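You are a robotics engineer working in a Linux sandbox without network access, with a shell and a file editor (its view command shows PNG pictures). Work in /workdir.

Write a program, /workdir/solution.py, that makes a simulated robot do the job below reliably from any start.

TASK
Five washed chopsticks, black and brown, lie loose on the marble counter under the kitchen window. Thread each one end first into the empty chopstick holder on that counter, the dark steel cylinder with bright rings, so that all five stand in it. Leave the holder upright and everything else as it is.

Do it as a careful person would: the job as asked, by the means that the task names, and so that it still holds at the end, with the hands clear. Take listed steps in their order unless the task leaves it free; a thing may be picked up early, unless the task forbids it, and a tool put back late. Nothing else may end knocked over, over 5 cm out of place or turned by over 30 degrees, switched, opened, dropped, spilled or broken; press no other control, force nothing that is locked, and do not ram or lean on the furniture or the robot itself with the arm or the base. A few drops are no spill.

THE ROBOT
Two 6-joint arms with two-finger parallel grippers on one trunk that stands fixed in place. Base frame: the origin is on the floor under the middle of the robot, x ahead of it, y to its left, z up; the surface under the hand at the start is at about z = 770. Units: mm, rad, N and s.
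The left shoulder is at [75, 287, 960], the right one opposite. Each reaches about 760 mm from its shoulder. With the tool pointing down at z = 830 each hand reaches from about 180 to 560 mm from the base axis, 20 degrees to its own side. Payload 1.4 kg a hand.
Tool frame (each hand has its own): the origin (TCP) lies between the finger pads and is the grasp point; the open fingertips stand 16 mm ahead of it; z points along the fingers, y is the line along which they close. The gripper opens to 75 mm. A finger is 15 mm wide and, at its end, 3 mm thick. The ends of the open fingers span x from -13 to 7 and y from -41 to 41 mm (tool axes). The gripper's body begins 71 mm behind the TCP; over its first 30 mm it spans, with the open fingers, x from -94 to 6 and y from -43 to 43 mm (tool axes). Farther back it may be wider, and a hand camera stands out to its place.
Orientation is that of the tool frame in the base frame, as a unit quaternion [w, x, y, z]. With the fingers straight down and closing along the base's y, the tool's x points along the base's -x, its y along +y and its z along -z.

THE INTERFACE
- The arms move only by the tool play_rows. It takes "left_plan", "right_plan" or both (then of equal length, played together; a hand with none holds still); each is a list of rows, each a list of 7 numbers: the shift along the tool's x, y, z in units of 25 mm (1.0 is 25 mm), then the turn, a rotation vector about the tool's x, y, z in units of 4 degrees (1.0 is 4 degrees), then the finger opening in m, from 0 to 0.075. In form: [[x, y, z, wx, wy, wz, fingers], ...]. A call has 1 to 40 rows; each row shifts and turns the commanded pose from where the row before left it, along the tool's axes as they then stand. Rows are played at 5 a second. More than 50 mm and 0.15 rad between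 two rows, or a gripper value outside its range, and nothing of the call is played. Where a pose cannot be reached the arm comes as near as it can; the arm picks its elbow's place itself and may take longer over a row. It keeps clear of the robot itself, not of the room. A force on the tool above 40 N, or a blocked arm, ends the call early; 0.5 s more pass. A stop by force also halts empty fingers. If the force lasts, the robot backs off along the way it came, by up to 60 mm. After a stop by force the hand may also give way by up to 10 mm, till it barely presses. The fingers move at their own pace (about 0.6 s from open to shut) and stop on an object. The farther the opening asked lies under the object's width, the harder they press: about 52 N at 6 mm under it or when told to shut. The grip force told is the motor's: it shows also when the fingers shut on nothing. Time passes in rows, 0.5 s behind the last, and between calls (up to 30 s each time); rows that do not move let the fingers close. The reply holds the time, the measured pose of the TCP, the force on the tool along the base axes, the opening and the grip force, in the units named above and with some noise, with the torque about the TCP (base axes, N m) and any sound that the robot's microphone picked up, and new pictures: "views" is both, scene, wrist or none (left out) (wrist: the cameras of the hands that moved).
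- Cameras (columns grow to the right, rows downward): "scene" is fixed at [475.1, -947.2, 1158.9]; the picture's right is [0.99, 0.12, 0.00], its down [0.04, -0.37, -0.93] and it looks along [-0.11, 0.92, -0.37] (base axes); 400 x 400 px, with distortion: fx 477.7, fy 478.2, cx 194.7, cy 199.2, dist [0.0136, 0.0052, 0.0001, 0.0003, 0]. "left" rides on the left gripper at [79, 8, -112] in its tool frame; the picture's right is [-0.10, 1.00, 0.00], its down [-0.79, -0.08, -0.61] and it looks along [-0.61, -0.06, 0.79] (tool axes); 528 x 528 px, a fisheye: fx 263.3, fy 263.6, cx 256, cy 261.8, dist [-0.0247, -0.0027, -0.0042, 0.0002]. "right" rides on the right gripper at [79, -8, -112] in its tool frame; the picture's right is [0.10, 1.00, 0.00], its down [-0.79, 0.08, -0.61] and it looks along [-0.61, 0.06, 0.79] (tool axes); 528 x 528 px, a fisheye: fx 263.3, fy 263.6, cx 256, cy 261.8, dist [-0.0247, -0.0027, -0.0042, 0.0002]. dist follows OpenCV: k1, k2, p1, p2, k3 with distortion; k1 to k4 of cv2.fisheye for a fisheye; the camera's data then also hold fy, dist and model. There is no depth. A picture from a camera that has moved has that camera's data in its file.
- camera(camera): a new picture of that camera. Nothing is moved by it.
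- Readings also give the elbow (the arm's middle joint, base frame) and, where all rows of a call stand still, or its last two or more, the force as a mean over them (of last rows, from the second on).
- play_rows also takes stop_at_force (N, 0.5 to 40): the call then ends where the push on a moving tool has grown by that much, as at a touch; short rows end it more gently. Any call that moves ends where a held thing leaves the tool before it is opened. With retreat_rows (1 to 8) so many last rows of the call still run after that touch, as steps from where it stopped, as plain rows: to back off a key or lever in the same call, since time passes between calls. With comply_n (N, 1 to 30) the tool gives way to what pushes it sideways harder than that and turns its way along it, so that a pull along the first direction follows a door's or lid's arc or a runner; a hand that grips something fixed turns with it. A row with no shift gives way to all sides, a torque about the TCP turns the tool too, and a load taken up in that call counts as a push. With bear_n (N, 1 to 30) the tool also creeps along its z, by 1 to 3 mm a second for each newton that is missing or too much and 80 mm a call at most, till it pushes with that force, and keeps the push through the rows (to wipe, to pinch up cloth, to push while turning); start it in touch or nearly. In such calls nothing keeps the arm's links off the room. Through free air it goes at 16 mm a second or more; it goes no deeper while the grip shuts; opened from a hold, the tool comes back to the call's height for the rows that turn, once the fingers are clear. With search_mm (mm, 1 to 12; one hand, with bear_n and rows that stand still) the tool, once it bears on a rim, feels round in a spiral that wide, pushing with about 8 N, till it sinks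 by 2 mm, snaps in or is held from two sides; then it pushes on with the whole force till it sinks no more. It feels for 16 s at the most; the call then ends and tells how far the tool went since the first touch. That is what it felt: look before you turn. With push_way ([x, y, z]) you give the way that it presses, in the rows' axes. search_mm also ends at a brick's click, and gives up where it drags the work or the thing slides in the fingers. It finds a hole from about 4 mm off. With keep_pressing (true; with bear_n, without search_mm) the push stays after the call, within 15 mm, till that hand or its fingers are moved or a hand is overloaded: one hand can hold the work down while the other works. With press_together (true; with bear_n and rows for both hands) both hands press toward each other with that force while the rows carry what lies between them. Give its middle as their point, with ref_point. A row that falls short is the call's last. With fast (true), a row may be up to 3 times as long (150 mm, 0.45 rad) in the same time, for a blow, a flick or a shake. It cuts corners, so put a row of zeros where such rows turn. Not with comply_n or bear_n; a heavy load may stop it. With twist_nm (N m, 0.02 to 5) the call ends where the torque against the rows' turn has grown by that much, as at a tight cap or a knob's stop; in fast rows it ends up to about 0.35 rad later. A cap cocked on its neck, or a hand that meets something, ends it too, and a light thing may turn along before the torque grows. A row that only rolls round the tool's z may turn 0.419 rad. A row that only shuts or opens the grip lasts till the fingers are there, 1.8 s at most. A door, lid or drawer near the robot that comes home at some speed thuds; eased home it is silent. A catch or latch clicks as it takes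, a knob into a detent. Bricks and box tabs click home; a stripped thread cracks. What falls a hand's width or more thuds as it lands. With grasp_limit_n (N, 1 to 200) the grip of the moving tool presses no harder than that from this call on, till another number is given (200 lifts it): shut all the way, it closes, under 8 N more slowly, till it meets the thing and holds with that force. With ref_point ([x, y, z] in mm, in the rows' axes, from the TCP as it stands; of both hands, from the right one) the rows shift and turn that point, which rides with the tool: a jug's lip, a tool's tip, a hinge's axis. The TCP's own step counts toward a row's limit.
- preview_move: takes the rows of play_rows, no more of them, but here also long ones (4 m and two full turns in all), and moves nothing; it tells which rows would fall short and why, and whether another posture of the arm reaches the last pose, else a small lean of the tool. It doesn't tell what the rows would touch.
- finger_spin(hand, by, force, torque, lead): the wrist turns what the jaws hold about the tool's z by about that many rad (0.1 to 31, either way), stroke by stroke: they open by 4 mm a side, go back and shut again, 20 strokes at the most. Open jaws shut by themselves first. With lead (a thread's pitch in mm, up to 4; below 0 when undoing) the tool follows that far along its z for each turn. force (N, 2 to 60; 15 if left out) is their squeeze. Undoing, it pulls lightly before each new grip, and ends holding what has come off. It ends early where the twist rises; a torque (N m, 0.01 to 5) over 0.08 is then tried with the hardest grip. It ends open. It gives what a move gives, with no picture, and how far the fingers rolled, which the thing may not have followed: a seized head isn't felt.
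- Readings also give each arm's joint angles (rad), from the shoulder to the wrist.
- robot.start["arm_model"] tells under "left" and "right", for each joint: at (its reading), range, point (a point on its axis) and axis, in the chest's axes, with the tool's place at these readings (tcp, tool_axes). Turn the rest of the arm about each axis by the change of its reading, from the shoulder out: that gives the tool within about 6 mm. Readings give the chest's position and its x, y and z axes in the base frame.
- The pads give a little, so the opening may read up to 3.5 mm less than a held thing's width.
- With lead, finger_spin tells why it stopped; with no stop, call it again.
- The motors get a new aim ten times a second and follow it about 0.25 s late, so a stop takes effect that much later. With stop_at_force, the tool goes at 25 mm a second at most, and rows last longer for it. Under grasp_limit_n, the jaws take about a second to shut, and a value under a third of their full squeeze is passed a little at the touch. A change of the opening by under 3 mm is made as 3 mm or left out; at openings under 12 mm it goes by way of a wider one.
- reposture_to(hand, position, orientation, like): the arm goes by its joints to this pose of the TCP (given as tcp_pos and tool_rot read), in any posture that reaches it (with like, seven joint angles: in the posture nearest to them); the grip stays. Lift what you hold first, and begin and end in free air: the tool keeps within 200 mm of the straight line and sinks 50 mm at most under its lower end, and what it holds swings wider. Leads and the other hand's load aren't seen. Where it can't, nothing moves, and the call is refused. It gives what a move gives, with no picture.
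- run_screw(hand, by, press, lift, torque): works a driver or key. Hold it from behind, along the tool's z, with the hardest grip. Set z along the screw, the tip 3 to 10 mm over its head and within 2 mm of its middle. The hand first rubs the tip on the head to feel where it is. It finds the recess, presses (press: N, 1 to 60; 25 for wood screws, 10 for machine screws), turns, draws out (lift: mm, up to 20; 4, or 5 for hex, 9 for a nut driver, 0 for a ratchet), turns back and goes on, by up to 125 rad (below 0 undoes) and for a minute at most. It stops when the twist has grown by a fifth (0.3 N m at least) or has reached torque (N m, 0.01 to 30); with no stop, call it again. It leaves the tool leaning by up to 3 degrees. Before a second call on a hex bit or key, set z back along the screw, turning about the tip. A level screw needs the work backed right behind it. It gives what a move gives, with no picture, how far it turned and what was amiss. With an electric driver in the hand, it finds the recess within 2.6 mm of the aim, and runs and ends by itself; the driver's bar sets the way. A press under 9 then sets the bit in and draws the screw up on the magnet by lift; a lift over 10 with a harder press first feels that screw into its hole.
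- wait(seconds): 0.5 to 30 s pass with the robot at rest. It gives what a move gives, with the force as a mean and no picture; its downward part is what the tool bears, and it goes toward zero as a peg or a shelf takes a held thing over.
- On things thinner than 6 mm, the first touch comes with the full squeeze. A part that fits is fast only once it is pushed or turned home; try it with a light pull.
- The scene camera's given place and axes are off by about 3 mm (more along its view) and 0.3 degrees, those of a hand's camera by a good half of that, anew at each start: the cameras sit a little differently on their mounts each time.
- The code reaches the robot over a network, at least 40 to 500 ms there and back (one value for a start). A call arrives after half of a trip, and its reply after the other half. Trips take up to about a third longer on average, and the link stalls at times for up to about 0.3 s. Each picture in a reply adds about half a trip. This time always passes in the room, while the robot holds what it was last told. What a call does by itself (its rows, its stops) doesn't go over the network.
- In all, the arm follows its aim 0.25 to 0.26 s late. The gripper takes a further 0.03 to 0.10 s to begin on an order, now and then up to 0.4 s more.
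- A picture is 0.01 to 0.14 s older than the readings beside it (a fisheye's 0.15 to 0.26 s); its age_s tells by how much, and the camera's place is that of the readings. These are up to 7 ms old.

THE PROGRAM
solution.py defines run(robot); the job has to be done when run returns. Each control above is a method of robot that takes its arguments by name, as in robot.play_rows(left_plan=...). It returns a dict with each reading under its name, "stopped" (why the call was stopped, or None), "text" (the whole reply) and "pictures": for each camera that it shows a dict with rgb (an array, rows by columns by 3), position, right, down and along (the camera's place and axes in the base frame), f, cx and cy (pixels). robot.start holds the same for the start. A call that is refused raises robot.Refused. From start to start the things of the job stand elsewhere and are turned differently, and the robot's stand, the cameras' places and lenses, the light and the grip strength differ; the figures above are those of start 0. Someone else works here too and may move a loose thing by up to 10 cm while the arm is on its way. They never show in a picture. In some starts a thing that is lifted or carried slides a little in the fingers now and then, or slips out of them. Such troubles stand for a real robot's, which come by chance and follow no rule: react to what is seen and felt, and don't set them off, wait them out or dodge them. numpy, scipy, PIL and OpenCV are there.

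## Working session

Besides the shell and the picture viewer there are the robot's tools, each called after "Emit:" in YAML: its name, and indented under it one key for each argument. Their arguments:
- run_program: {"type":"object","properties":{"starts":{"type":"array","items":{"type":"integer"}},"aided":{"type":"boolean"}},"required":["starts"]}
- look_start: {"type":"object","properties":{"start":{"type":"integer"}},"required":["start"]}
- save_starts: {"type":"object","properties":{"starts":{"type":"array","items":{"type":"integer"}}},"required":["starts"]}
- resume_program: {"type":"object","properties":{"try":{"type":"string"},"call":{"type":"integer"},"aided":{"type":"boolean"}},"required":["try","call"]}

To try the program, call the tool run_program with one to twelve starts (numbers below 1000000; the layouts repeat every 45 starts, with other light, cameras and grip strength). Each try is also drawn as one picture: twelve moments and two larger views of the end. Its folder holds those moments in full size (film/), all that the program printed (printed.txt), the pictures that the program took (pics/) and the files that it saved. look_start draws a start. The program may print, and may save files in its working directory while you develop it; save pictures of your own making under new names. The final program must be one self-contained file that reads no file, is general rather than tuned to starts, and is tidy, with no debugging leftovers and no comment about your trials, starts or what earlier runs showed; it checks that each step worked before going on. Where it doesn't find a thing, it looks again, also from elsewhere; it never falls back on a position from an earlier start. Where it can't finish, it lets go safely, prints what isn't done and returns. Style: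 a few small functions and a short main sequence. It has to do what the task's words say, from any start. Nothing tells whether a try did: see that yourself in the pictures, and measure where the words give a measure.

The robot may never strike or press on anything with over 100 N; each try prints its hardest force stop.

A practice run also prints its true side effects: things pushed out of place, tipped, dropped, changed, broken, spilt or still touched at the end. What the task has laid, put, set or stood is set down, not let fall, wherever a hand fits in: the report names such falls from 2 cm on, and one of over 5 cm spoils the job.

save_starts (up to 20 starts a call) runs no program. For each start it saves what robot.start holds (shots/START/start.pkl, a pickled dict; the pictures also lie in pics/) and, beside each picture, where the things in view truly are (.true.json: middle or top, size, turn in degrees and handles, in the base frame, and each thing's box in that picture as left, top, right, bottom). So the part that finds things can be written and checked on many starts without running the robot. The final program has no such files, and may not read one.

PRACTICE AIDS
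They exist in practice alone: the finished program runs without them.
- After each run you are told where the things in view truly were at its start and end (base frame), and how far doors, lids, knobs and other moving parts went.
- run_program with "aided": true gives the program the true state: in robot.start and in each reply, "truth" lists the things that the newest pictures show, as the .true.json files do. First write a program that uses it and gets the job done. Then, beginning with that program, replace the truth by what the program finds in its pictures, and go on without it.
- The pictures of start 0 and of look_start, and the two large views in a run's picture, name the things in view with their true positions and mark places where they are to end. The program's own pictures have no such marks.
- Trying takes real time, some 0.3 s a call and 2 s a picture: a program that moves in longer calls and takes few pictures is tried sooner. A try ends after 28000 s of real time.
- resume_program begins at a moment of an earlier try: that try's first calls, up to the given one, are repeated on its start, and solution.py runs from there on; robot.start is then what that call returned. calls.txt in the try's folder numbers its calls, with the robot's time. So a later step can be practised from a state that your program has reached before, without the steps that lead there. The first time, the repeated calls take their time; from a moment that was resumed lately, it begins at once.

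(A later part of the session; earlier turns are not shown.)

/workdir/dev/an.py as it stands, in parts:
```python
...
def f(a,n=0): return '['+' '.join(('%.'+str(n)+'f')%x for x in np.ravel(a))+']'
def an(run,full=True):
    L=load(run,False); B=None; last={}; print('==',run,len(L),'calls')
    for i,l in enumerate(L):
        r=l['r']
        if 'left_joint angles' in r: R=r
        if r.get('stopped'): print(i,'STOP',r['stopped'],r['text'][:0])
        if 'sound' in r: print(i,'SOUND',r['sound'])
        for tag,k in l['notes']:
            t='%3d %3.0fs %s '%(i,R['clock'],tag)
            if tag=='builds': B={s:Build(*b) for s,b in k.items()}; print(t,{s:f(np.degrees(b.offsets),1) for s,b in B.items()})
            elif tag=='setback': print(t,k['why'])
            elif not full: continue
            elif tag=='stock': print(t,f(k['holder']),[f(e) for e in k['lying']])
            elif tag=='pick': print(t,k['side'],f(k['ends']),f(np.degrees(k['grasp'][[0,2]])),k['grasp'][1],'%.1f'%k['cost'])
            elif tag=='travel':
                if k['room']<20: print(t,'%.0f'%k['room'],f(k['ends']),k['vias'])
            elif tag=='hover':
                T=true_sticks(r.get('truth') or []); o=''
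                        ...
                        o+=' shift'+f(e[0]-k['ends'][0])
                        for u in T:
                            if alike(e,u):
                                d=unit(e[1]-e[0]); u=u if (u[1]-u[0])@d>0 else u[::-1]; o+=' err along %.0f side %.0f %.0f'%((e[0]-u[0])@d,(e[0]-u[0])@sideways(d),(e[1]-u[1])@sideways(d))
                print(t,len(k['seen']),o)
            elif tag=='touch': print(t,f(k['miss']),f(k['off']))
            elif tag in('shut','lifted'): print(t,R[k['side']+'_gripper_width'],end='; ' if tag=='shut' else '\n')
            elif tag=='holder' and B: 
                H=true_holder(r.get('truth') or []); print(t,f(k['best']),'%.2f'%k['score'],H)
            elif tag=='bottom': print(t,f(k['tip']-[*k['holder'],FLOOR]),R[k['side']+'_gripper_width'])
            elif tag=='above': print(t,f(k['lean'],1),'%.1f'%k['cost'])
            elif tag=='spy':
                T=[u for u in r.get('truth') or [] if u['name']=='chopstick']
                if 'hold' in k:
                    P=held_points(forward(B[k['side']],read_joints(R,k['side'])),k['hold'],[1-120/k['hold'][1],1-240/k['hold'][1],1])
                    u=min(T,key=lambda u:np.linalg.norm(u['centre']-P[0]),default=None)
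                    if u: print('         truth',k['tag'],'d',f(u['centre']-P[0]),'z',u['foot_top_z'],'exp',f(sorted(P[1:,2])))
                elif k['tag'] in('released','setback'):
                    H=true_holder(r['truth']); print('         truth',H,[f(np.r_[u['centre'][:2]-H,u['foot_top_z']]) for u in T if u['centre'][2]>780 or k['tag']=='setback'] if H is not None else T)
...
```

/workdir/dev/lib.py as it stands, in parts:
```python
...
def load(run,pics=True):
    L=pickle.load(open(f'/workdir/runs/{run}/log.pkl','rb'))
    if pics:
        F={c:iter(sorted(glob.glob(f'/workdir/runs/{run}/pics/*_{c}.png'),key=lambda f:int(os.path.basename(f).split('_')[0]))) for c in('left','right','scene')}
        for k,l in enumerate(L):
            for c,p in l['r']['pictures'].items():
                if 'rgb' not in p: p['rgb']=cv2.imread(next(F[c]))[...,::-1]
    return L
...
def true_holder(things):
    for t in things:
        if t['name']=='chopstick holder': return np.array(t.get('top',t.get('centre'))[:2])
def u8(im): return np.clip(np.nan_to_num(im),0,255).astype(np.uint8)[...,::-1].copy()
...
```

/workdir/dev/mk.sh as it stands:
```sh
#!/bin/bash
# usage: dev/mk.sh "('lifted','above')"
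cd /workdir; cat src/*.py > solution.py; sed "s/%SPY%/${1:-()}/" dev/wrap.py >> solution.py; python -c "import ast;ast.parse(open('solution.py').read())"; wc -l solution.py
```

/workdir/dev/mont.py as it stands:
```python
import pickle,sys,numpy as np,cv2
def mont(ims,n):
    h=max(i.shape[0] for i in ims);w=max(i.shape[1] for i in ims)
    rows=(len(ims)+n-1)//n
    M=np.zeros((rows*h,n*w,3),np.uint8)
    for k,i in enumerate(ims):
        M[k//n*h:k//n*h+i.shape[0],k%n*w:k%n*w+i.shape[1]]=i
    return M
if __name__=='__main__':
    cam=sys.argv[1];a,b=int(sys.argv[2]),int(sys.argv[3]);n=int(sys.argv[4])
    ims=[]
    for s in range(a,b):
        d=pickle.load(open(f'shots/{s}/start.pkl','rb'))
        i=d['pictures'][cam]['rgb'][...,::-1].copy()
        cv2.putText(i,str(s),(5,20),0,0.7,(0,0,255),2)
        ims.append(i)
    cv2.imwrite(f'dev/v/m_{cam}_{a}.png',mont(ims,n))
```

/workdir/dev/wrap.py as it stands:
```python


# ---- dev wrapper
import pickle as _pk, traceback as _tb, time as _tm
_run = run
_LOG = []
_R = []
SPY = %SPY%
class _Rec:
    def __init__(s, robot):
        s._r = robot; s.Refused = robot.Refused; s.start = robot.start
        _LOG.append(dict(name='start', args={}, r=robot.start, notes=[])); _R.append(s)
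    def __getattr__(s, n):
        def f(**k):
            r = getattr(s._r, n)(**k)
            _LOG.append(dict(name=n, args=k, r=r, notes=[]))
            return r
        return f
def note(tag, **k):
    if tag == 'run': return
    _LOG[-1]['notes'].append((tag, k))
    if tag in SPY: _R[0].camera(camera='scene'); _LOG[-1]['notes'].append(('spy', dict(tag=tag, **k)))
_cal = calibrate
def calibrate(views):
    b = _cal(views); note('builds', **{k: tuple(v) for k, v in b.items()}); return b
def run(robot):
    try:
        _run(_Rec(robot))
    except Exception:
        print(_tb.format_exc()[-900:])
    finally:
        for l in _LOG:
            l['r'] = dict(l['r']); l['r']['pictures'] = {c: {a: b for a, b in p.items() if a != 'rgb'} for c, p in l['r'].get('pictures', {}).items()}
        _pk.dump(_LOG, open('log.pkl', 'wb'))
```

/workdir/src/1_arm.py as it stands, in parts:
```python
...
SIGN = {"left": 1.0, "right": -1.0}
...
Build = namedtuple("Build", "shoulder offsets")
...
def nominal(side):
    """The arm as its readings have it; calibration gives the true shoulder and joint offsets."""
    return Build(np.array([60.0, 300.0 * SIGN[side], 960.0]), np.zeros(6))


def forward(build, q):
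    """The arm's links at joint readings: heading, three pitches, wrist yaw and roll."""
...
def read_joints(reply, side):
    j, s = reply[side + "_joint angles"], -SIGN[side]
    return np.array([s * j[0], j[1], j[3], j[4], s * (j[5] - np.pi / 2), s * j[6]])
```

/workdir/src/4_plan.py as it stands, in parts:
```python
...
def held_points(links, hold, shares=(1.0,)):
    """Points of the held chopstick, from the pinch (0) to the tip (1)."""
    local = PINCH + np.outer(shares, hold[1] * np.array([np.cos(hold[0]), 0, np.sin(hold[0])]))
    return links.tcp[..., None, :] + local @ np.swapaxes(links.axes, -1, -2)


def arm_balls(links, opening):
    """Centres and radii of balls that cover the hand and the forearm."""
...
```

View /workdir/runs/008_start1/film.png

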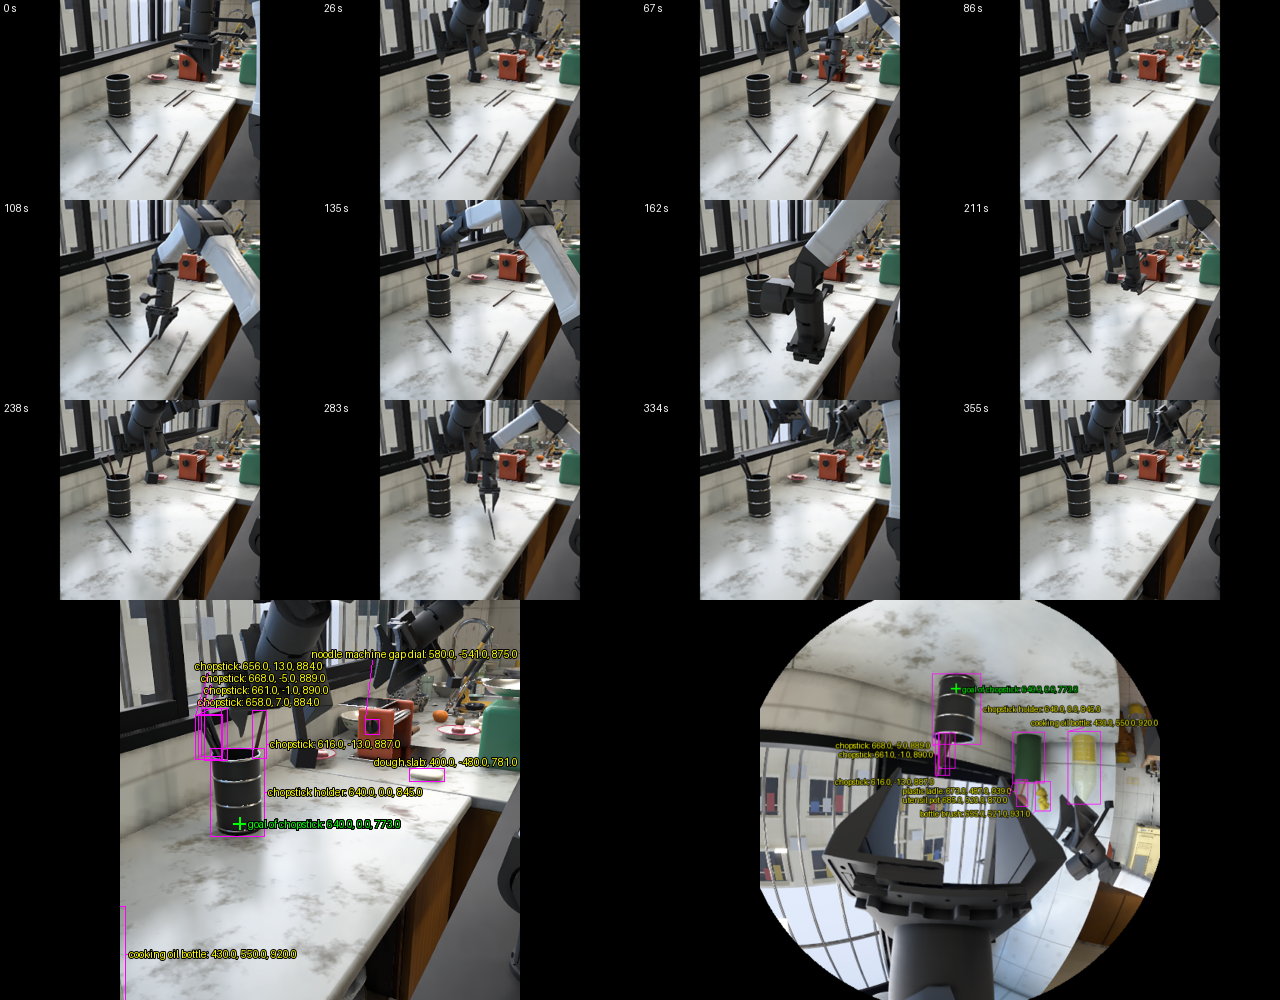

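```bash
cd /workdir; dev/mk.sh "('setback',)"
```

```text
899 solution.py
```

Emit:
run_program:
  starts: [2,3,4,5,6,7,8,9]
  aided: true

```text
start 2: the program ran to its end; ended at 493 s after 206 calls; force stops 0; side effects: none; picture: runs/009_start2/film.png
truly, at the start (base frame, mm): chopstick middle [385.0, 272.0, 773.0], turned 5.0 degrees; chopstick holder top [721.0, 90.0, 773.0], turned 0.0 degrees; chopstick middle [559.0, 284.0, 773.0], turned 96.0 degrees; chopstick middle [591.0, 290.0, 773.0], turned 90.0 degrees; chopstick middle [490.0, -241.0, 773.0], turned -122.0 degrees; chopstick middle [591.0, -170.0, 773.0], turned -90.0 degrees; cooking oil bottle middle [430.0, 550.0, 920.0], turned -59.0 degrees
truly, at the end (base frame, mm): chopstick middle [730.0, 73.0, 884.0], turned -40.0 degrees; chopstick holder top [721.0, 90.0, 773.0], turned 0.0 degrees; chopstick middle [740.0, 74.0, 886.0], turned 159.0 degrees; chopstick middle [753.0, 90.0, 891.0], turned -15.0 degrees; chopstick middle [707.0, 103.0, 883.0], turned 150.0 degrees; chopstick middle [706.0, 77.0, 884.0], turned -110.0 degrees; plastic ladle middle [694.0, 494.0, 939.0], turned 1.0 degrees; cooking oil bottle middle [430.0, 550.0, 920.0], turned -59.0 degrees; dough slab middle [400.0, -480.0, 781.0], turned 0.0 degrees; bottle brush middle [671.0, 531.0, 931.0], turned -1.0 degrees; chopstick holder middle [721.0, 90.0, 845.0], turned 0.0 degrees; noodle machine gap dial middle [580.0, -541.0, 875.0], turned to 0.0 degrees (shut 0.0, open 120.0)
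truly, parts that move: noodle machine gap dial turns from 0 (shut) to 120 (open) degrees: 0 at the start, 0 to 0 on the way, 0 at the end; spring scale pan slides from -1 (shut) to 22 (open) mm: 0 at the start, 0 to 0 on the way, 0 at the end; first kitchen window slides from 0 (shut) to 535 (open) mm: 0 at the start, 0 to 0 on the way, 0 at the end; pan drawer slides from 0 (shut) to 499 (open) mm: 0 at the start, 0 to 0 on the way, 0 at the end; noodle machine crank turns from 0 (shut) to 360 (open) degrees: 0 at the start, 0 to 0 on the way, 0 at the end; noodle machine roller turns from 0 (shut) to 360 (open) degrees: 0 at the start, 0 to 0 on the way, 0 at the end
Trying again: the fingers met something above the counter
Trying again: the fingers met something above the counter
5 of 5 chopsticks were put into the holder.

start 3: the program ran to its end; ended at 341 s after 175 calls; force stops 0; side effects: none; picture: runs/009_start3/film.png
truly, at the start (base frame, mm): chopstick middle [316.0, 219.0, 773.0], turned 72.0 degrees; chopstick holder top [588.0, 90.0, 773.0], turned 0.0 degrees; chopstick middle [410.0, 258.0, 773.0], turned 79.0 degrees; chopstick middle [534.0, 276.0, 773.0], turned 102.0 degrees; chopstick middle [383.0, -271.0, 773.0], turned -70.0 degrees; chopstick middle [501.0, -100.0, 773.0], turned -17.0 degrees; chopstick holder middle [588.0, 90.0, 845.0], turned 0.0 degrees; cooking oil bottle middle [430.0, 550.0, 920.0], turned -59.0 degrees; bottle brush middle [655.0, 521.0, 931.0], turned -1.0 degrees; plastic ladle middle [673.0, 487.0, 939.0], turned -1.0 degrees
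truly, at the end (base frame, mm): chopstick middle [611.0, 91.0, 884.0], turned -37.0 degrees; chopstick holder top [588.0, 90.0, 773.0], turned 0.0 degrees; chopstick middle [615.0, 98.0, 886.0], turned 143.0 degrees; chopstick middle [613.0, 74.0, 891.0], turned -28.0 degrees; chopstick middle [595.0, 108.0, 883.0], turned -101.0 degrees; chopstick middle [591.0, 98.0, 892.0], turned -144.0 degrees; chopstick holder middle [588.0, 90.0, 845.0], turned 0.0 degrees; plastic ladle middle [673.0, 487.0, 939.0], turned -1.0 degrees; bottle brush middle [655.0, 521.0, 931.0], turned -1.0 degrees; cooking oil bottle middle [430.0, 550.0, 920.0], turned -59.0 degrees; dough slab middle [400.0, -480.0, 781.0], turned 0.0 degrees; noodle machine gap dial middle [580.0, -541.0, 875.0], turned to 0.0 degrees (shut 0.0, open 120.0); utensil pot middle [685.0, 520.0, 870.0], turned 0.0 degrees
truly, parts that move: noodle machine gap dial turns from 0 (shut) to 120 (open) degrees: 0 at the start, 0 to 0 on the way, 0 at the end; first kitchen window slides from 0 (shut) to 535 (open) mm: 0 at the start, 0 to 0 on the way, 0 at the end; oil cupboard door turns from 0 (shut) to 100 (open) degrees: 0 at the start, 0 to 0 on the way, 0 at the end; plate cupboard door turns from 0 (shut) to 100 (open) degrees: 0 at the start, 0 to 0 on the way, 0 at the end; pan drawer slides from 0 (shut) to 499 (open) mm: 0 at the start, 0 to 0 on the way, 0 at the end; spring scale pan slides from -1 (shut) to 22 (open) mm: 0 at the start, 0 to 0 on the way, 0 at the end
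5 of 5 chopsticks were put into the holder.

start 4: the program ran to its end; ended at 344 s after 177 calls; force stops 0; side effects: none; picture: runs/009_start4/film.png
truly, at the start (base frame, mm): chopstick middle [303.0, 52.0, 773.0], turned -98.0 degrees; chopstick holder top [640.0, -54.0, 773.0], turned 0.0 degrees; chopstick middle [451.0, 112.0, 773.0], turned 82.0 degrees; chopstick middle [610.0, 171.0, 773.0], turned -21.0 degrees; chopstick middle [355.0, -450.0, 773.0], turned 3.0 degrees; chopstick middle [510.0, -314.0, 773.0], turned -90.0 degrees; chopstick holder middle [640.0, -54.0, 845.0], turned 0.0 degrees; cooking oil bottle middle [430.0, 450.0, 920.0], turned -59.0 degrees; rice bowl middle [400.0, 122.0, 544.0], turned 0.0 degrees
truly, at the end (base frame, mm): chopstick middle [660.0, -54.0, 884.0], turned 151.0 degrees; chopstick holder top [640.0, -54.0, 773.0], turned 0.0 degrees; chopstick middle [660.0, -63.0, 885.0], turned 147.0 degrees; chopstick middle [648.0, -38.0, 883.0], turned 46.0 degrees; chopstick middle [666.0, -40.0, 890.0], turned 21.0 degrees; chopstick middle [669.0, -55.0, 889.0], turned -162.0 degrees; bottle brush middle [655.0, 421.0, 931.0], turned -1.0 degrees; cooking oil bottle middle [430.0, 450.0, 920.0], turned -59.0 degrees; plastic ladle middle [673.0, 387.0, 939.0], turned -1.0 degrees; chopstick holder middle [640.0, -54.0, 845.0], turned 0.0 degrees; utensil pot middle [685.0, 420.0, 870.0], turned 0.0 degrees
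truly, parts that move: noodle machine gap dial turns from 0 (shut) to 120 (open) degrees: 0 at the start, 0 to 0 on the way, 0 at the end; first kitchen window slides from 0 (shut) to 535 (open) mm: 0 at the start, 0 to 0 on the way, 0 at the end; pan drawer slides from 0 (shut) to 499 (open) mm: 0 at the start, 0 to 0 on the way, 0 at the end; noodle machine crank turns from 0 (shut) to 360 (open) degrees: 0 at the start, 0 to 0 on the way, 0 at the end; oil cupboard door turns from 0 (shut) to 100 (open) degrees: 0 at the start, 0 to 0 on the way, 0 at the end
5 of 5 chopsticks were put into the holder.

start 5: the program ran to its end; ended at 828 s after 355 calls; force stops 0; side effects: none; picture: runs/009_start5/film.png
truly, at the start (base frame, mm): chopstick middle [399.0, 295.0, 773.0], turned -135.0 degrees; chopstick holder top [740.0, 90.0, 773.0], turned 0.0 degrees; chopstick middle [550.0, 290.0, 773.0], turned 90.0 degrees; chopstick middle [690.0, 294.0, 773.0], turned -25.0 degrees; chopstick middle [550.0, -200.0, 773.0], turned -90.0 degrees; chopstick middle [610.0, -170.0, 773.0], turned -90.0 degrees; cooking oil bottle middle [430.0, 550.0, 920.0], turned -59.0 degrees; bottle brush middle [655.0, 521.0, 931.0], turned -1.0 degrees; plastic ladle middle [673.0, 487.0, 939.0], turned -1.0 degrees
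truly, at the end (base frame, mm): chopstick middle [732.0, 71.0, 882.0], turned 85.0 degrees; chopstick holder top [739.0, 90.0, 773.0], turned 1.0 degrees; chopstick middle [730.0, 114.0, 886.0], turned -117.0 degrees; chopstick middle [507.0, -48.0, 773.0], turned -100.0 degrees; chopstick middle [720.0, 95.0, 883.0], turned -166.0 degrees; chopstick middle [744.0, 65.0, 887.0], turned -105.0 degrees; plastic ladle middle [673.0, 487.0, 939.0], turned -1.0 degrees; bottle brush middle [655.0, 521.0, 931.0], turned -1.0 degrees; cooking oil bottle middle [430.0, 550.0, 920.0], turned -59.0 degrees; chopstick holder middle [739.0, 90.0, 845.0], turned 1.0 degrees; noodle machine gap dial middle [580.0, -541.0, 875.0], turned to 0.0 degrees (shut 0.0, open 120.0); utensil pot middle [685.0, 520.0, 870.0], turned 0.0 degrees
truly, parts that move: spring scale pan slides from -1 (shut) to 22 (open) mm: 0 at the start, 0 to 0 on the way, 0 at the end; noodle machine gap dial turns from 0 (shut) to 120 (open) degrees: 0 at the start, 0 to 0 on the way, 0 at the end; oil cupboard door turns from 0 (shut) to 100 (open) degrees: 0 at the start, 0 to 0 on the way, 0 at the end; first kitchen window slides from 0 (shut) to 535 (open) mm: 0 at the start, 0 to 0 on the way, 0 at the end; pan drawer slides from 0 (shut) to 499 (open) mm: 0 at the start, 0 to 0 on the way, 0 at the end; noodle machine crank turns from 0 (shut) to 360 (open) degrees: 0 at the start, 0 to 0 on the way, 0 at the end
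Trying again: the chopstick is no longer where it was seen
Trying again: the chopstick is no longer where it was seen
Trying again: the chopstick is no longer where it was seen
Trying again: the chopstick is no longer where it was seen
Trying again: the chopstick needs another grasp
Trying again: the fingers met something above the counter
Trying again: the chopstick is no longer where it was seen
Trying again: the chopstick is no longer where it was seen
Trying again: the chopstick needs another grasp
4 of 5 chopsticks were put into the holder.

start 6: the program ran to its end; ended at 348 s after 167 calls; force stops 0; side effects: none; picture: runs/009_start6/film.png
truly, at the start (base frame, mm): chopstick middle [396.0, 107.0, 773.0], turned 87.0 degrees; chopstick holder top [640.0, -41.0, 773.0], turned 0.0 degrees; chopstick middle [466.0, 156.0, 773.0], turned 87.0 degrees; chopstick middle [601.0, 148.0, 773.0], turned 22.0 degrees; chopstick middle [454.0, -319.0, 773.0], turned -87.0 degrees; chopstick middle [510.0, -301.0, 773.0], turned -90.0 degrees; cooking oil bottle middle [430.0, 450.0, 920.0], turned -59.0 degrees; chopstick holder middle [640.0, -41.0, 845.0], turned 0.0 degrees; bottle brush middle [655.0, 421.0, 931.0], turned -1.0 degrees; plastic ladle middle [673.0, 387.0, 939.0], turned -1.0 degrees; rice bowl middle [400.0, 122.0, 544.0], turned 0.0 degrees; dough slab middle [400.0, -580.0, 781.0], turned 0.0 degrees; rice bowl middle [400.0, 122.0, 530.0], turned 0.0 degrees
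truly, at the end (base frame, mm): chopstick middle [657.0, -33.0, 889.0], turned -18.0 degrees; chopstick holder top [640.0, -41.0, 773.0], turned 0.0 degrees; chopstick middle [623.0, -62.0, 886.0], turned 99.0 degrees; chopstick middle [651.0, -39.0, 892.0], turned -175.0 degrees; chopstick middle [664.0, -47.0, 885.0], turned -153.0 degrees; chopstick middle [661.0, -41.0, 883.0], turned -153.0 degrees; bottle brush middle [655.0, 421.0, 931.0], turned -1.0 degrees; cooking oil bottle middle [430.0, 450.0, 920.0], turned -59.0 degrees; plastic ladle middle [673.0, 387.0, 939.0], turned -1.0 degrees; chopstick holder middle [640.0, -41.0, 845.0], turned 0.0 degrees; utensil pot middle [685.0, 420.0, 870.0], turned 0.0 degrees
truly, parts that move: first kitchen window slides from 0 (shut) to 535 (open) mm: 0 at the start, 0 to 0 on the way, 0 at the end; noodle machine gap dial turns from 0 (shut) to 120 (open) degrees: 0 at the start, 0 to 0 on the way, 0 at the end; plate cupboard door turns from 0 (shut) to 100 (open) degrees: 0 at the start, 0 to 0 on the way, 0 at the end
5 of 5 chopsticks were put into the holder.

start 7: the program ran to its end; ended at 413 s after 171 calls; force stops 0; side effects: none; picture: runs/009_start7/film.png
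truly, at the start (base frame, mm): chopstick middle [280.0, 166.0, 773.0], turned -89.0 degrees; chopstick holder top [544.0, 40.0, 773.0], turned 0.0 degrees; chopstick middle [322.0, 162.0, 773.0], turned -84.0 degrees; chopstick middle [510.0, 281.0, 773.0], turned 178.0 degrees; chopstick middle [320.0, -364.0, 773.0], turned -98.0 degrees; chopstick middle [460.0, -340.0, 773.0], turned 68.0 degrees; chopstick holder middle [544.0, 40.0, 845.0], turned 0.0 degrees; cooking oil bottle middle [430.0, 500.0, 920.0], turned -59.0 degrees; dough slab middle [400.0, -530.0, 781.0], turned 0.0 degrees
truly, at the end (base frame, mm): chopstick middle [561.0, 32.0, 884.0], turned -18.0 degrees; chopstick holder top [544.0, 40.0, 773.0], turned 0.0 degrees; chopstick middle [568.0, 48.0, 885.0], turned -26.0 degrees; chopstick middle [548.0, 39.0, 892.0], turned -48.0 degrees; chopstick middle [554.0, 34.0, 889.0], turned -147.0 degrees; chopstick middle [559.0, 50.0, 891.0], turned -140.0 degrees; chopstick holder middle [544.0, 40.0, 845.0], turned 0.0 degrees; plastic ladle middle [673.0, 437.0, 939.0], turned -1.0 degrees; bottle brush middle [655.0, 471.0, 931.0], turned -1.0 degrees; cooking oil bottle middle [430.0, 500.0, 920.0], turned -59.0 degrees; dough slab middle [400.0, -530.0, 781.0], turned 0.0 degrees; utensil pot middle [685.0, 470.0, 870.0], turned 0.0 degrees; noodle machine gap dial middle [580.0, -591.0, 875.0], turned to 0.0 degrees (shut 0.0, open 120.0)
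truly, parts that move: noodle machine gap dial turns from 0 (shut) to 120 (open) degrees: 0 at the start, 0 to 0 on the way, 0 at the end; first kitchen window slides from 0 (shut) to 535 (open) mm: 0 at the start, 0 to 0 on the way, 0 at the end; pan drawer slides from 0 (shut) to 499 (open) mm: 0 at the start, 0 to 0 on the way, 0 at the end; noodle machine roller turns from 0 (shut) to 360 (open) degrees: 0 at the start, 0 to 0 on the way, 0 at the end; noodle machine crank turns from 0 (shut) to 360 (open) degrees: 0 at the start, 0 to 0 on the way, 0 at the end; plate cupboard door turns from 0 (shut) to 100 (open) degrees: 0 at the start, 0 to 0 on the way, 0 at the end
5 of 5 chopsticks were put into the holder.

start 8: the program ran to its end; ended at 362 s after 153 calls; force stops 0; side effects: none; picture: runs/009_start8/film.png
truly, at the start (base frame, mm): chopstick middle [319.0, 240.0, 773.0], turned 90.0 degrees; chopstick holder top [569.0, 40.0, 773.0], turned 0.0 degrees; chopstick middle [361.0, 164.0, 773.0], turned 92.0 degrees; chopstick middle [454.0, 360.0, 773.0], turned -161.0 degrees; chopstick middle [377.0, -268.0, 773.0], turned 94.0 degrees; chopstick middle [547.0, -215.0, 773.0], turned 134.0 degrees; chopstick holder middle [569.0, 40.0, 845.0], turned 0.0 degrees; cooking oil bottle middle [480.0, 500.0, 920.0], turned -59.0 degrees; bottle brush middle [705.0, 471.0, 931.0], turned -1.0 degrees; plastic ladle middle [723.0, 437.0, 939.0], turned -1.0 degrees
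truly, at the end (base frame, mm): chopstick middle [319.0, 240.0, 773.0], turned 90.0 degrees; chopstick holder top [569.0, 40.0, 773.0], turned 0.0 degrees; chopstick middle [596.0, 31.0, 889.0], turned 136.0 degrees; chopstick middle [571.0, 19.0, 884.0], turned -59.0 degrees; chopstick middle [579.0, 58.0, 883.0], turned -94.0 degrees; chopstick middle [589.0, 38.0, 884.0], turned 20.0 degrees; chopstick holder middle [569.0, 40.0, 845.0], turned 0.0 degrees; cooking oil bottle middle [480.0, 500.0, 920.0], turned -59.0 degrees; bottle brush middle [705.0, 471.0, 931.0], turned -1.0 degrees; plastic ladle middle [723.0, 437.0, 939.0], turned -1.0 degrees; dough slab middle [450.0, -530.0, 781.0], turned 0.0 degrees; utensil pot middle [735.0, 470.0, 870.0], turned 0.0 degrees
truly, parts that move: noodle machine gap dial turns from 0 (shut) to 120 (open) degrees: 0 at the start, 0 to 0 on the way, 0 at the end; first kitchen window slides from 0 (shut) to 535 (open) mm: 0 at the start, 0 to 0 on the way, 0 at the end; pan drawer slides from 0 (shut) to 499 (open) mm: 0 at the start, 0 to 0 on the way, 0 at the end; noodle machine crank turns from 0 (shut) to 360 (open) degrees: 0 at the start, 0 to 0 on the way, 0 at the end; noodle machine roller turns from 0 (shut) to 360 (open) degrees: 0 at the start, 0 to 0 on the way, 0 at the end
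4 of 5 chopsticks were put into the holder.

start 9: the program ran to its end; ended at 376 s after 193 calls; force stops 0; side effects: none; picture: runs/009_start9/film.png
truly, at the start (base frame, mm): chopstick middle [333.0, 264.0, 773.0], turned 44.0 degrees; chopstick holder top [692.0, -10.0, 773.0], turned 0.0 degrees; chopstick middle [500.0, 171.0, 773.0], turned -107.0 degrees; chopstick middle [588.0, 230.0, 773.0], turned -101.0 degrees; chopstick middle [471.0, -332.0, 773.0], turned -90.0 degrees; chopstick middle [562.0, -270.0, 773.0], turned -90.0 degrees; cooking oil bottle middle [430.0, 450.0, 920.0], turned -59.0 degrees; bottle brush middle [655.0, 421.0, 931.0], turned -1.0 degrees; chopstick holder middle [692.0, -10.0, 845.0], turned 0.0 degrees; plastic ladle middle [673.0, 387.0, 939.0], turned -1.0 degrees
truly, at the end (base frame, mm): chopstick middle [669.0, -13.0, 886.0], turned 38.0 degrees; chopstick holder top [692.0, -10.0, 773.0], turned 0.0 degrees; chopstick middle [685.0, -29.0, 884.0], turned 101.0 degrees; chopstick middle [718.0, -19.0, 886.0], turned -72.0 degrees; chopstick middle [711.0, -11.0, 883.0], turned -169.0 degrees; chopstick middle [703.0, 24.0, 893.0], turned 38.0 degrees; bottle brush middle [655.0, 421.0, 931.0], turned -1.0 degrees; cooking oil bottle middle [430.0, 450.0, 920.0], turned -59.0 degrees; plastic ladle middle [673.0, 387.0, 939.0], turned -1.0 degrees; utensil pot middle [685.0, 420.0, 870.0], turned 0.0 degrees; chopstick holder middle [692.0, -10.0, 845.0], turned 0.0 degrees
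truly, parts that move: first kitchen window slides from 0 (shut) to 535 (open) mm: 0 at the start, 0 to 0 on the way, 0 at the end; noodle machine gap dial turns from 0 (shut) to 120 (open) degrees: 0 at the start, 0 to 0 on the way, 0 at the end; pan drawer slides from 0 (shut) to 499 (open) mm: 0 at the start, 0 to 0 on the way, 0 at the end; oil cupboard door turns from 0 (shut) to 100 (open) degrees: 0 at the start, 0 to 0 on the way, 0 at the end
Trying again: the chopstick is no longer where it was seen
5 of 5 chopsticks were put into the holder.
```

```bash
cd /workdir; python - <<'E'
s=open('dev/an.py').read()
s=s.replace("""                H=true_holder(r.get('truth') or []); print(t,f(k['best']),'%.2f'%k['score'],H)""",
"""                H=true_holder(r.get('truth') or [])
                if not any(g=='stock' for g,_ in l['notes']):
                    o=''
                    if 'hold' in last:
                        P=held_points(forward(B[last['side']],read_joints(R,last['side'])),last['hold'],[1-120/last['hold'][1],1-240/last['hold'][1],1])
                        u=min([u for u in r.get('truth') or [] if u['name']=='chopstick'],key=lambda u:np.linalg.norm(u['centre']-P[0]),default=None)
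                        if u: o='held d'+f(u['centre']-P[0])
                    print(t,f(k['best'][:2]-H) if H is not None else f(k['best']),'%.2f'%k['score'],H,o)""")
s=s.replace("""            if tag=='builds':""","""            if tag=='above': last=k
            if tag=='builds':""")
open('dev/an.py','w').write(s)
E
python dev/an.py 009_start2 | cut -c1-260
```

```text
== 009_start2 207 calls
 22  44s builds  {'left': '[0.3 0.0 -0.0 1.9 0.8 -0.1]', 'right': '[-0.4 -0.1 -0.2 -1.3 -0.9 2.7]'}
 22  44s stock  [721 88] ['[590 -52 588 -292]', '[591 170 591 410]', '[572 163 546 402]', '[506 281 267 263]', '[553 -141 424 -343]']
 22  44s pick  left [591 410 591 170] [5 8] 218.0 0.1
 24  62s hover  2  shift[0 2] err along -2 side 1 -1
 28  71s touch  [-7 -3 -19] [30 9 26]
 28  71s setback  the fingers met something above the counter
         truth [721.  90.] ['[-336 182 770 777]', '[-162 194 770 777]', '[-130 200 770 777]', '[-231 -331 770 777]', '[-130 -260 770 777]']
 52 124s stock  [724 90] ['[594 -53 592 -292]', '[592 172 594 412]', '[574 166 548 405]', '[507 282 268 264]', '[557 -142 426 -343]']
 52 124s pick  left [594 412 592 172] [5 8] 218.0 0.2
 54 133s hover  1  shift[-2 -1] err along -1 side 1 -1
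 58 141s touch  [-6 -3 -17] [29 9 22]
 58 141s setback  the fingers met something above the counter
         truth [721.  90.] ['[-336 182 770 777]', '[-162 194 770 777]', '[-130 200 770 777]', '[-231 -331 770 777]', '[-130 -260 770 777]']
 82 194s stock  [724 90] ['[594 -52 592 -292]', '[592 172 593 412]', '[574 166 548 404]', '[507 282 268 264]', '[557 -142 426 -343]']
 82 194s pick  left [593 412 592 172] [5 8] 218.0 0.2
 84 202s hover  1  shift[-1 -1] err along -1 side 1 -1
 89 212s touch  [0 -2 -5] [3 1 1]
 90 214s shut  5.0;  91 217s lifted  5.0
 92 224s above  [1.0 -0.3] 1.1
 93 224s holder  [7 0] 1.40 [721.  90.] held d[0 -0 -8]
 95 228s holder  [7 0] 1.39 [721.  90.] held d[-0 -0 -6]
101 240s bottom  [-17 6 6] 5.0
104 249s pick  left [574 166 548 404] [5 -8] 218.0 0.8
106 253s hover  2  shift[-2 -3] err along -2 side -0 -1
111 262s touch  [0 -1 -5] [4 -0 3]
112 264s shut  5.0; 113 268s lifted  5.0
114 275s above  [1.0 0.0] 1.3
115 275s holder  [6 0] 1.38 [721.  90.] held d[-2 0 -2]
117 280s holder  [6 0] 1.38 [721.  90.] held d[-3 1 -2]
123 292s bottom  [-14 -0 3] 5.0
126 302s pick  left [506 281 267 263] [5 0] 218.0 1.3
128 305s hover  2  shift[-3 2] err along 1 side 0 -3
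134 316s touch  [1 0 -4] [6 0 -2]
135 318s shut  5.0; 136 322s lifted  5.0
137 328s above  [0.8 -0.6] 1.3
138 328s holder  [5 0] 1.40 [721.  90.] held d[-2 1 -7]
140 332s holder  [5 0] 1.40 [721.  90.] held d[-2 2 -8]
146 345s bottom  [-9 9 6] 5.0
149 355s pick  right [584 -282 583 -42] [5 -8] 218.0 3.9
151 360s hover  2  shift[5 -9] err along -2 side 2 -1
156 370s touch  [2 -2 -5] [5 -0 3]
157 372s shut  5.0; 158 375s lifted  5.0
159 382s above  [0.0 -1.0] 3.7
160 382s holder  [2 1] 1.45 [721.  90.] held d[-1 2 -2]
162 386s holder  [3 1] 1.43 [721.  90.] held d[-0 1 -3]
164 392s bottom  [4 18 44] 5.0
167 401s pick  right [424 -343 554 -141] [5 0] 218.0 4.0
169 407s hover  1  shift[-0 1] err along -1 side 3 -0
175 418s touch  [2 -0 -2] [5 -1 -1]
176 420s shut  5.0; 177 424s lifted  5.0
178 431s above  [-0.9 0.5] 3.7
179 431s holder  [3 -1] 1.43 [721.  90.] held d[-1 2 -1]
181 435s holder  [2 0] 1.43 [721.  90.] held d[-2 1 -3]
183 442s bottom  [19 -6 47] 5.0
206 492s stock  [723 91] []
```

View /workdir/runs/009_start2/film.png

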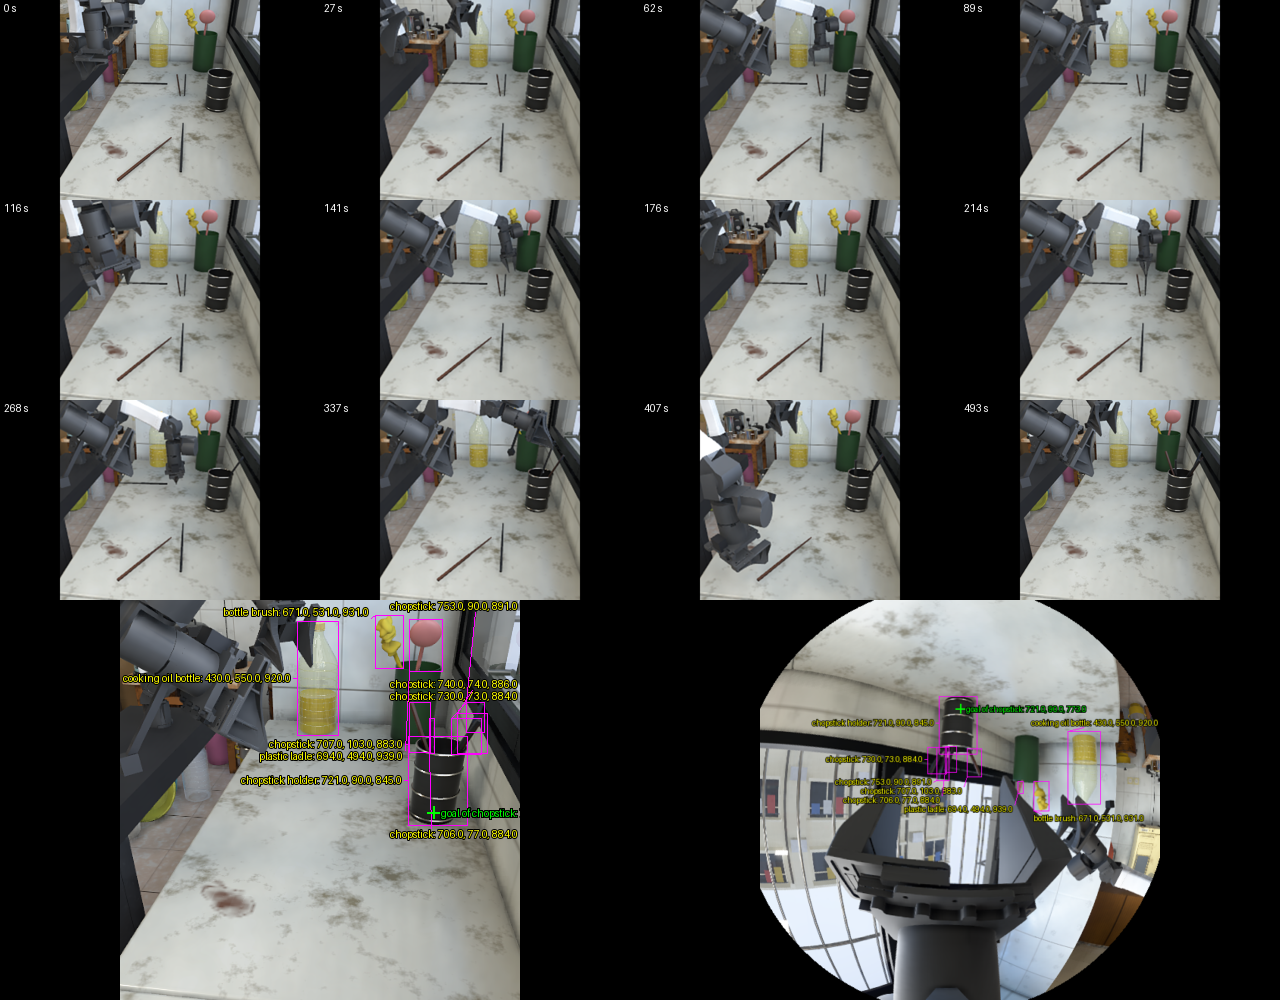

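```bash
cd /workdir; cat > dev/ov.py <<'E'
exec(open('/workdir/dev/lib.py').read())
def sproj(p,P):
    X=(P-p['position'])@np.column_stack([p['right'],p['down'],p['along']])
    uv=cv2.projectPoints(X.reshape(-1,3),np.zeros(3),np.zeros(3),np.array([[p['f'],0,p['cx']],[0,p['fy'],p['cy']],[0,0,1.]]),np.array(p['dist'],float))[0].reshape(-1,2)
    return uv,X[...,2]
def overlay(run,idx,S=2):
    L=load(run); B=None; out=[]
    for i,l in enumerate(L):
        r=l['r']
        if 'left_joint angles' in r: R=r
        for tag,k in l['notes']:
            if tag=='builds': B={s:Build(*b) for s,b in k.items()}
        if 'scene' in r['pictures'] and i in idx:
            p=r['pictures']['scene']; im=cv2.resize(u8(p['rgb']),None,fx=S,fy=S,interpolation=cv2.INTER_CUBIC)
            im=np.uint8(255*(im/255)**0.6)
            for s in SIGN:
                c,rad=arm_balls(forward(B[s],read_joints(R,s)),R[s+'_gripper_width']); uv,d=sproj(p,c)
                for u,dd,rr in zip(uv,d,rad):
                    if dd>100 and abs(u).max()<2000: cv2.circle(im,tuple(np.int32(u*S+S/2)),int(S*p['f']*rr/dd),(0,255,0) if s=='left' else (0,255,255),1)
            out.append(im)
    return out
E
python - <<'E'
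exec(open('/workdir/dev/ov.py').read())
cv2.imwrite('/workdir/dev/v/a.png',mont(overlay('008_start1',(32,59,85,71))[:4],2))
L=load('009_start2',False)
for i in list(range(158,166))+list(range(178,185)):
    l=L[i]; r=l['r']
    for tag,k in l['notes']:
        if tag=='aim':
            a=forward(nominal('right'),k['q']); m=forward(nominal('right'),read_joints(r,'right'))
            print(i,a.tcp.round(),(m.tcp-a.tcp).round(),'q',k['q'],'dq',np.degrees(read_joints(r,'right')-k['q']).round(1),r['right_force'])
E
```

```text
158 [ 565. -266.  844.] [ 2.  2. -6.] q [-0.04  0.93  1.03  1.07 -0.08  1.49] dq [ 0.1  1.2 -0.9 -0.1 -0.4  0.1] [6.2, 0.5, -0.2]
159 [ 611.   21. 1206.] [-1. -1.  7.] q [ 0.54  0.49  1.39 -0.61  0.02 -0.05] dq [-0.2 -0.4 -0.4  0.3 -0.5  0.2] [-1.3, -1.3, 0.9]
161 [ 647.   43. 1086.] [-1.  1.  9.] q [ 0.54  0.77  1.43 -0.93  0.02 -0.05] dq [ 0.1 -0.5 -0.5  0.3 -0.3  0.2] [0.0, -1.0, 1.4]
163 [ 721.   59. 1016.] [-1.  2.  6.] q [ 0.48  1.14  0.7  -0.26 -0.05  0.14] dq [ 0.3 -0.2 -0.6  0.5  0.4 -0.5] [-2.5, -1.2, 0.9]
164 [ 720.   59. 1008.] [-1.  2. 12.] q [ 0.48  1.15  0.72 -0.29 -0.05  0.14] dq [ 0.3 -0.5 -1.2  1.1  0.4 -0.5] [0.1, 0.1, 1.2]
165 [ 720.   59. 1008.] [-1.  2. 10.] q [ 0.48  1.15  0.72 -0.29 -0.05  0.14] dq [ 0.3 -0.6 -0.3 -0.   0.4 -0.2] [-0.2, 0.8, 1.8]
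178 [ 610.   22. 1206.] [-3. -1.  7.] q [ 0.54  0.49  1.4  -0.62  0.02 -0.05] dq [ 0.  -0.7  0.2 -0.2 -0.2  0.3] [-5.0, -3.4, -2.0]
180 [ 645.   43. 1086.] [-1.  1.  9.] q [ 0.54  0.76  1.43 -0.93  0.02 -0.05] dq [ 0.1 -0.7 -0.5  0.7 -0.1  0.3] [-0.6, 0.1, 1.8]
182 [ 695.  100. 1017.] [-0. -1.  6.] q [ 0.59  1.13  0.72 -0.27  0.08 -0.23] dq [-0.1 -0.4 -0.3  0.4 -0.4  0.3] [-7.1, -5.3, -0.2]
183 [ 695.  100. 1009.] [ 0. -1. 14.] q [ 0.59  1.14  0.74 -0.3   0.08 -0.23] dq [-0.1 -0.7 -1.1  1.  -0.4  0.3] [0.9, -0.6, 2.7]
184 [ 695.  100. 1009.] [ 0. -1. 14.] q [ 0.59  1.14  0.74 -0.3   0.08 -0.23] dq [-0.1 -0.7 -1.   0.8 -0.4  0.3] [0.2, -0.7, 1.8]
```

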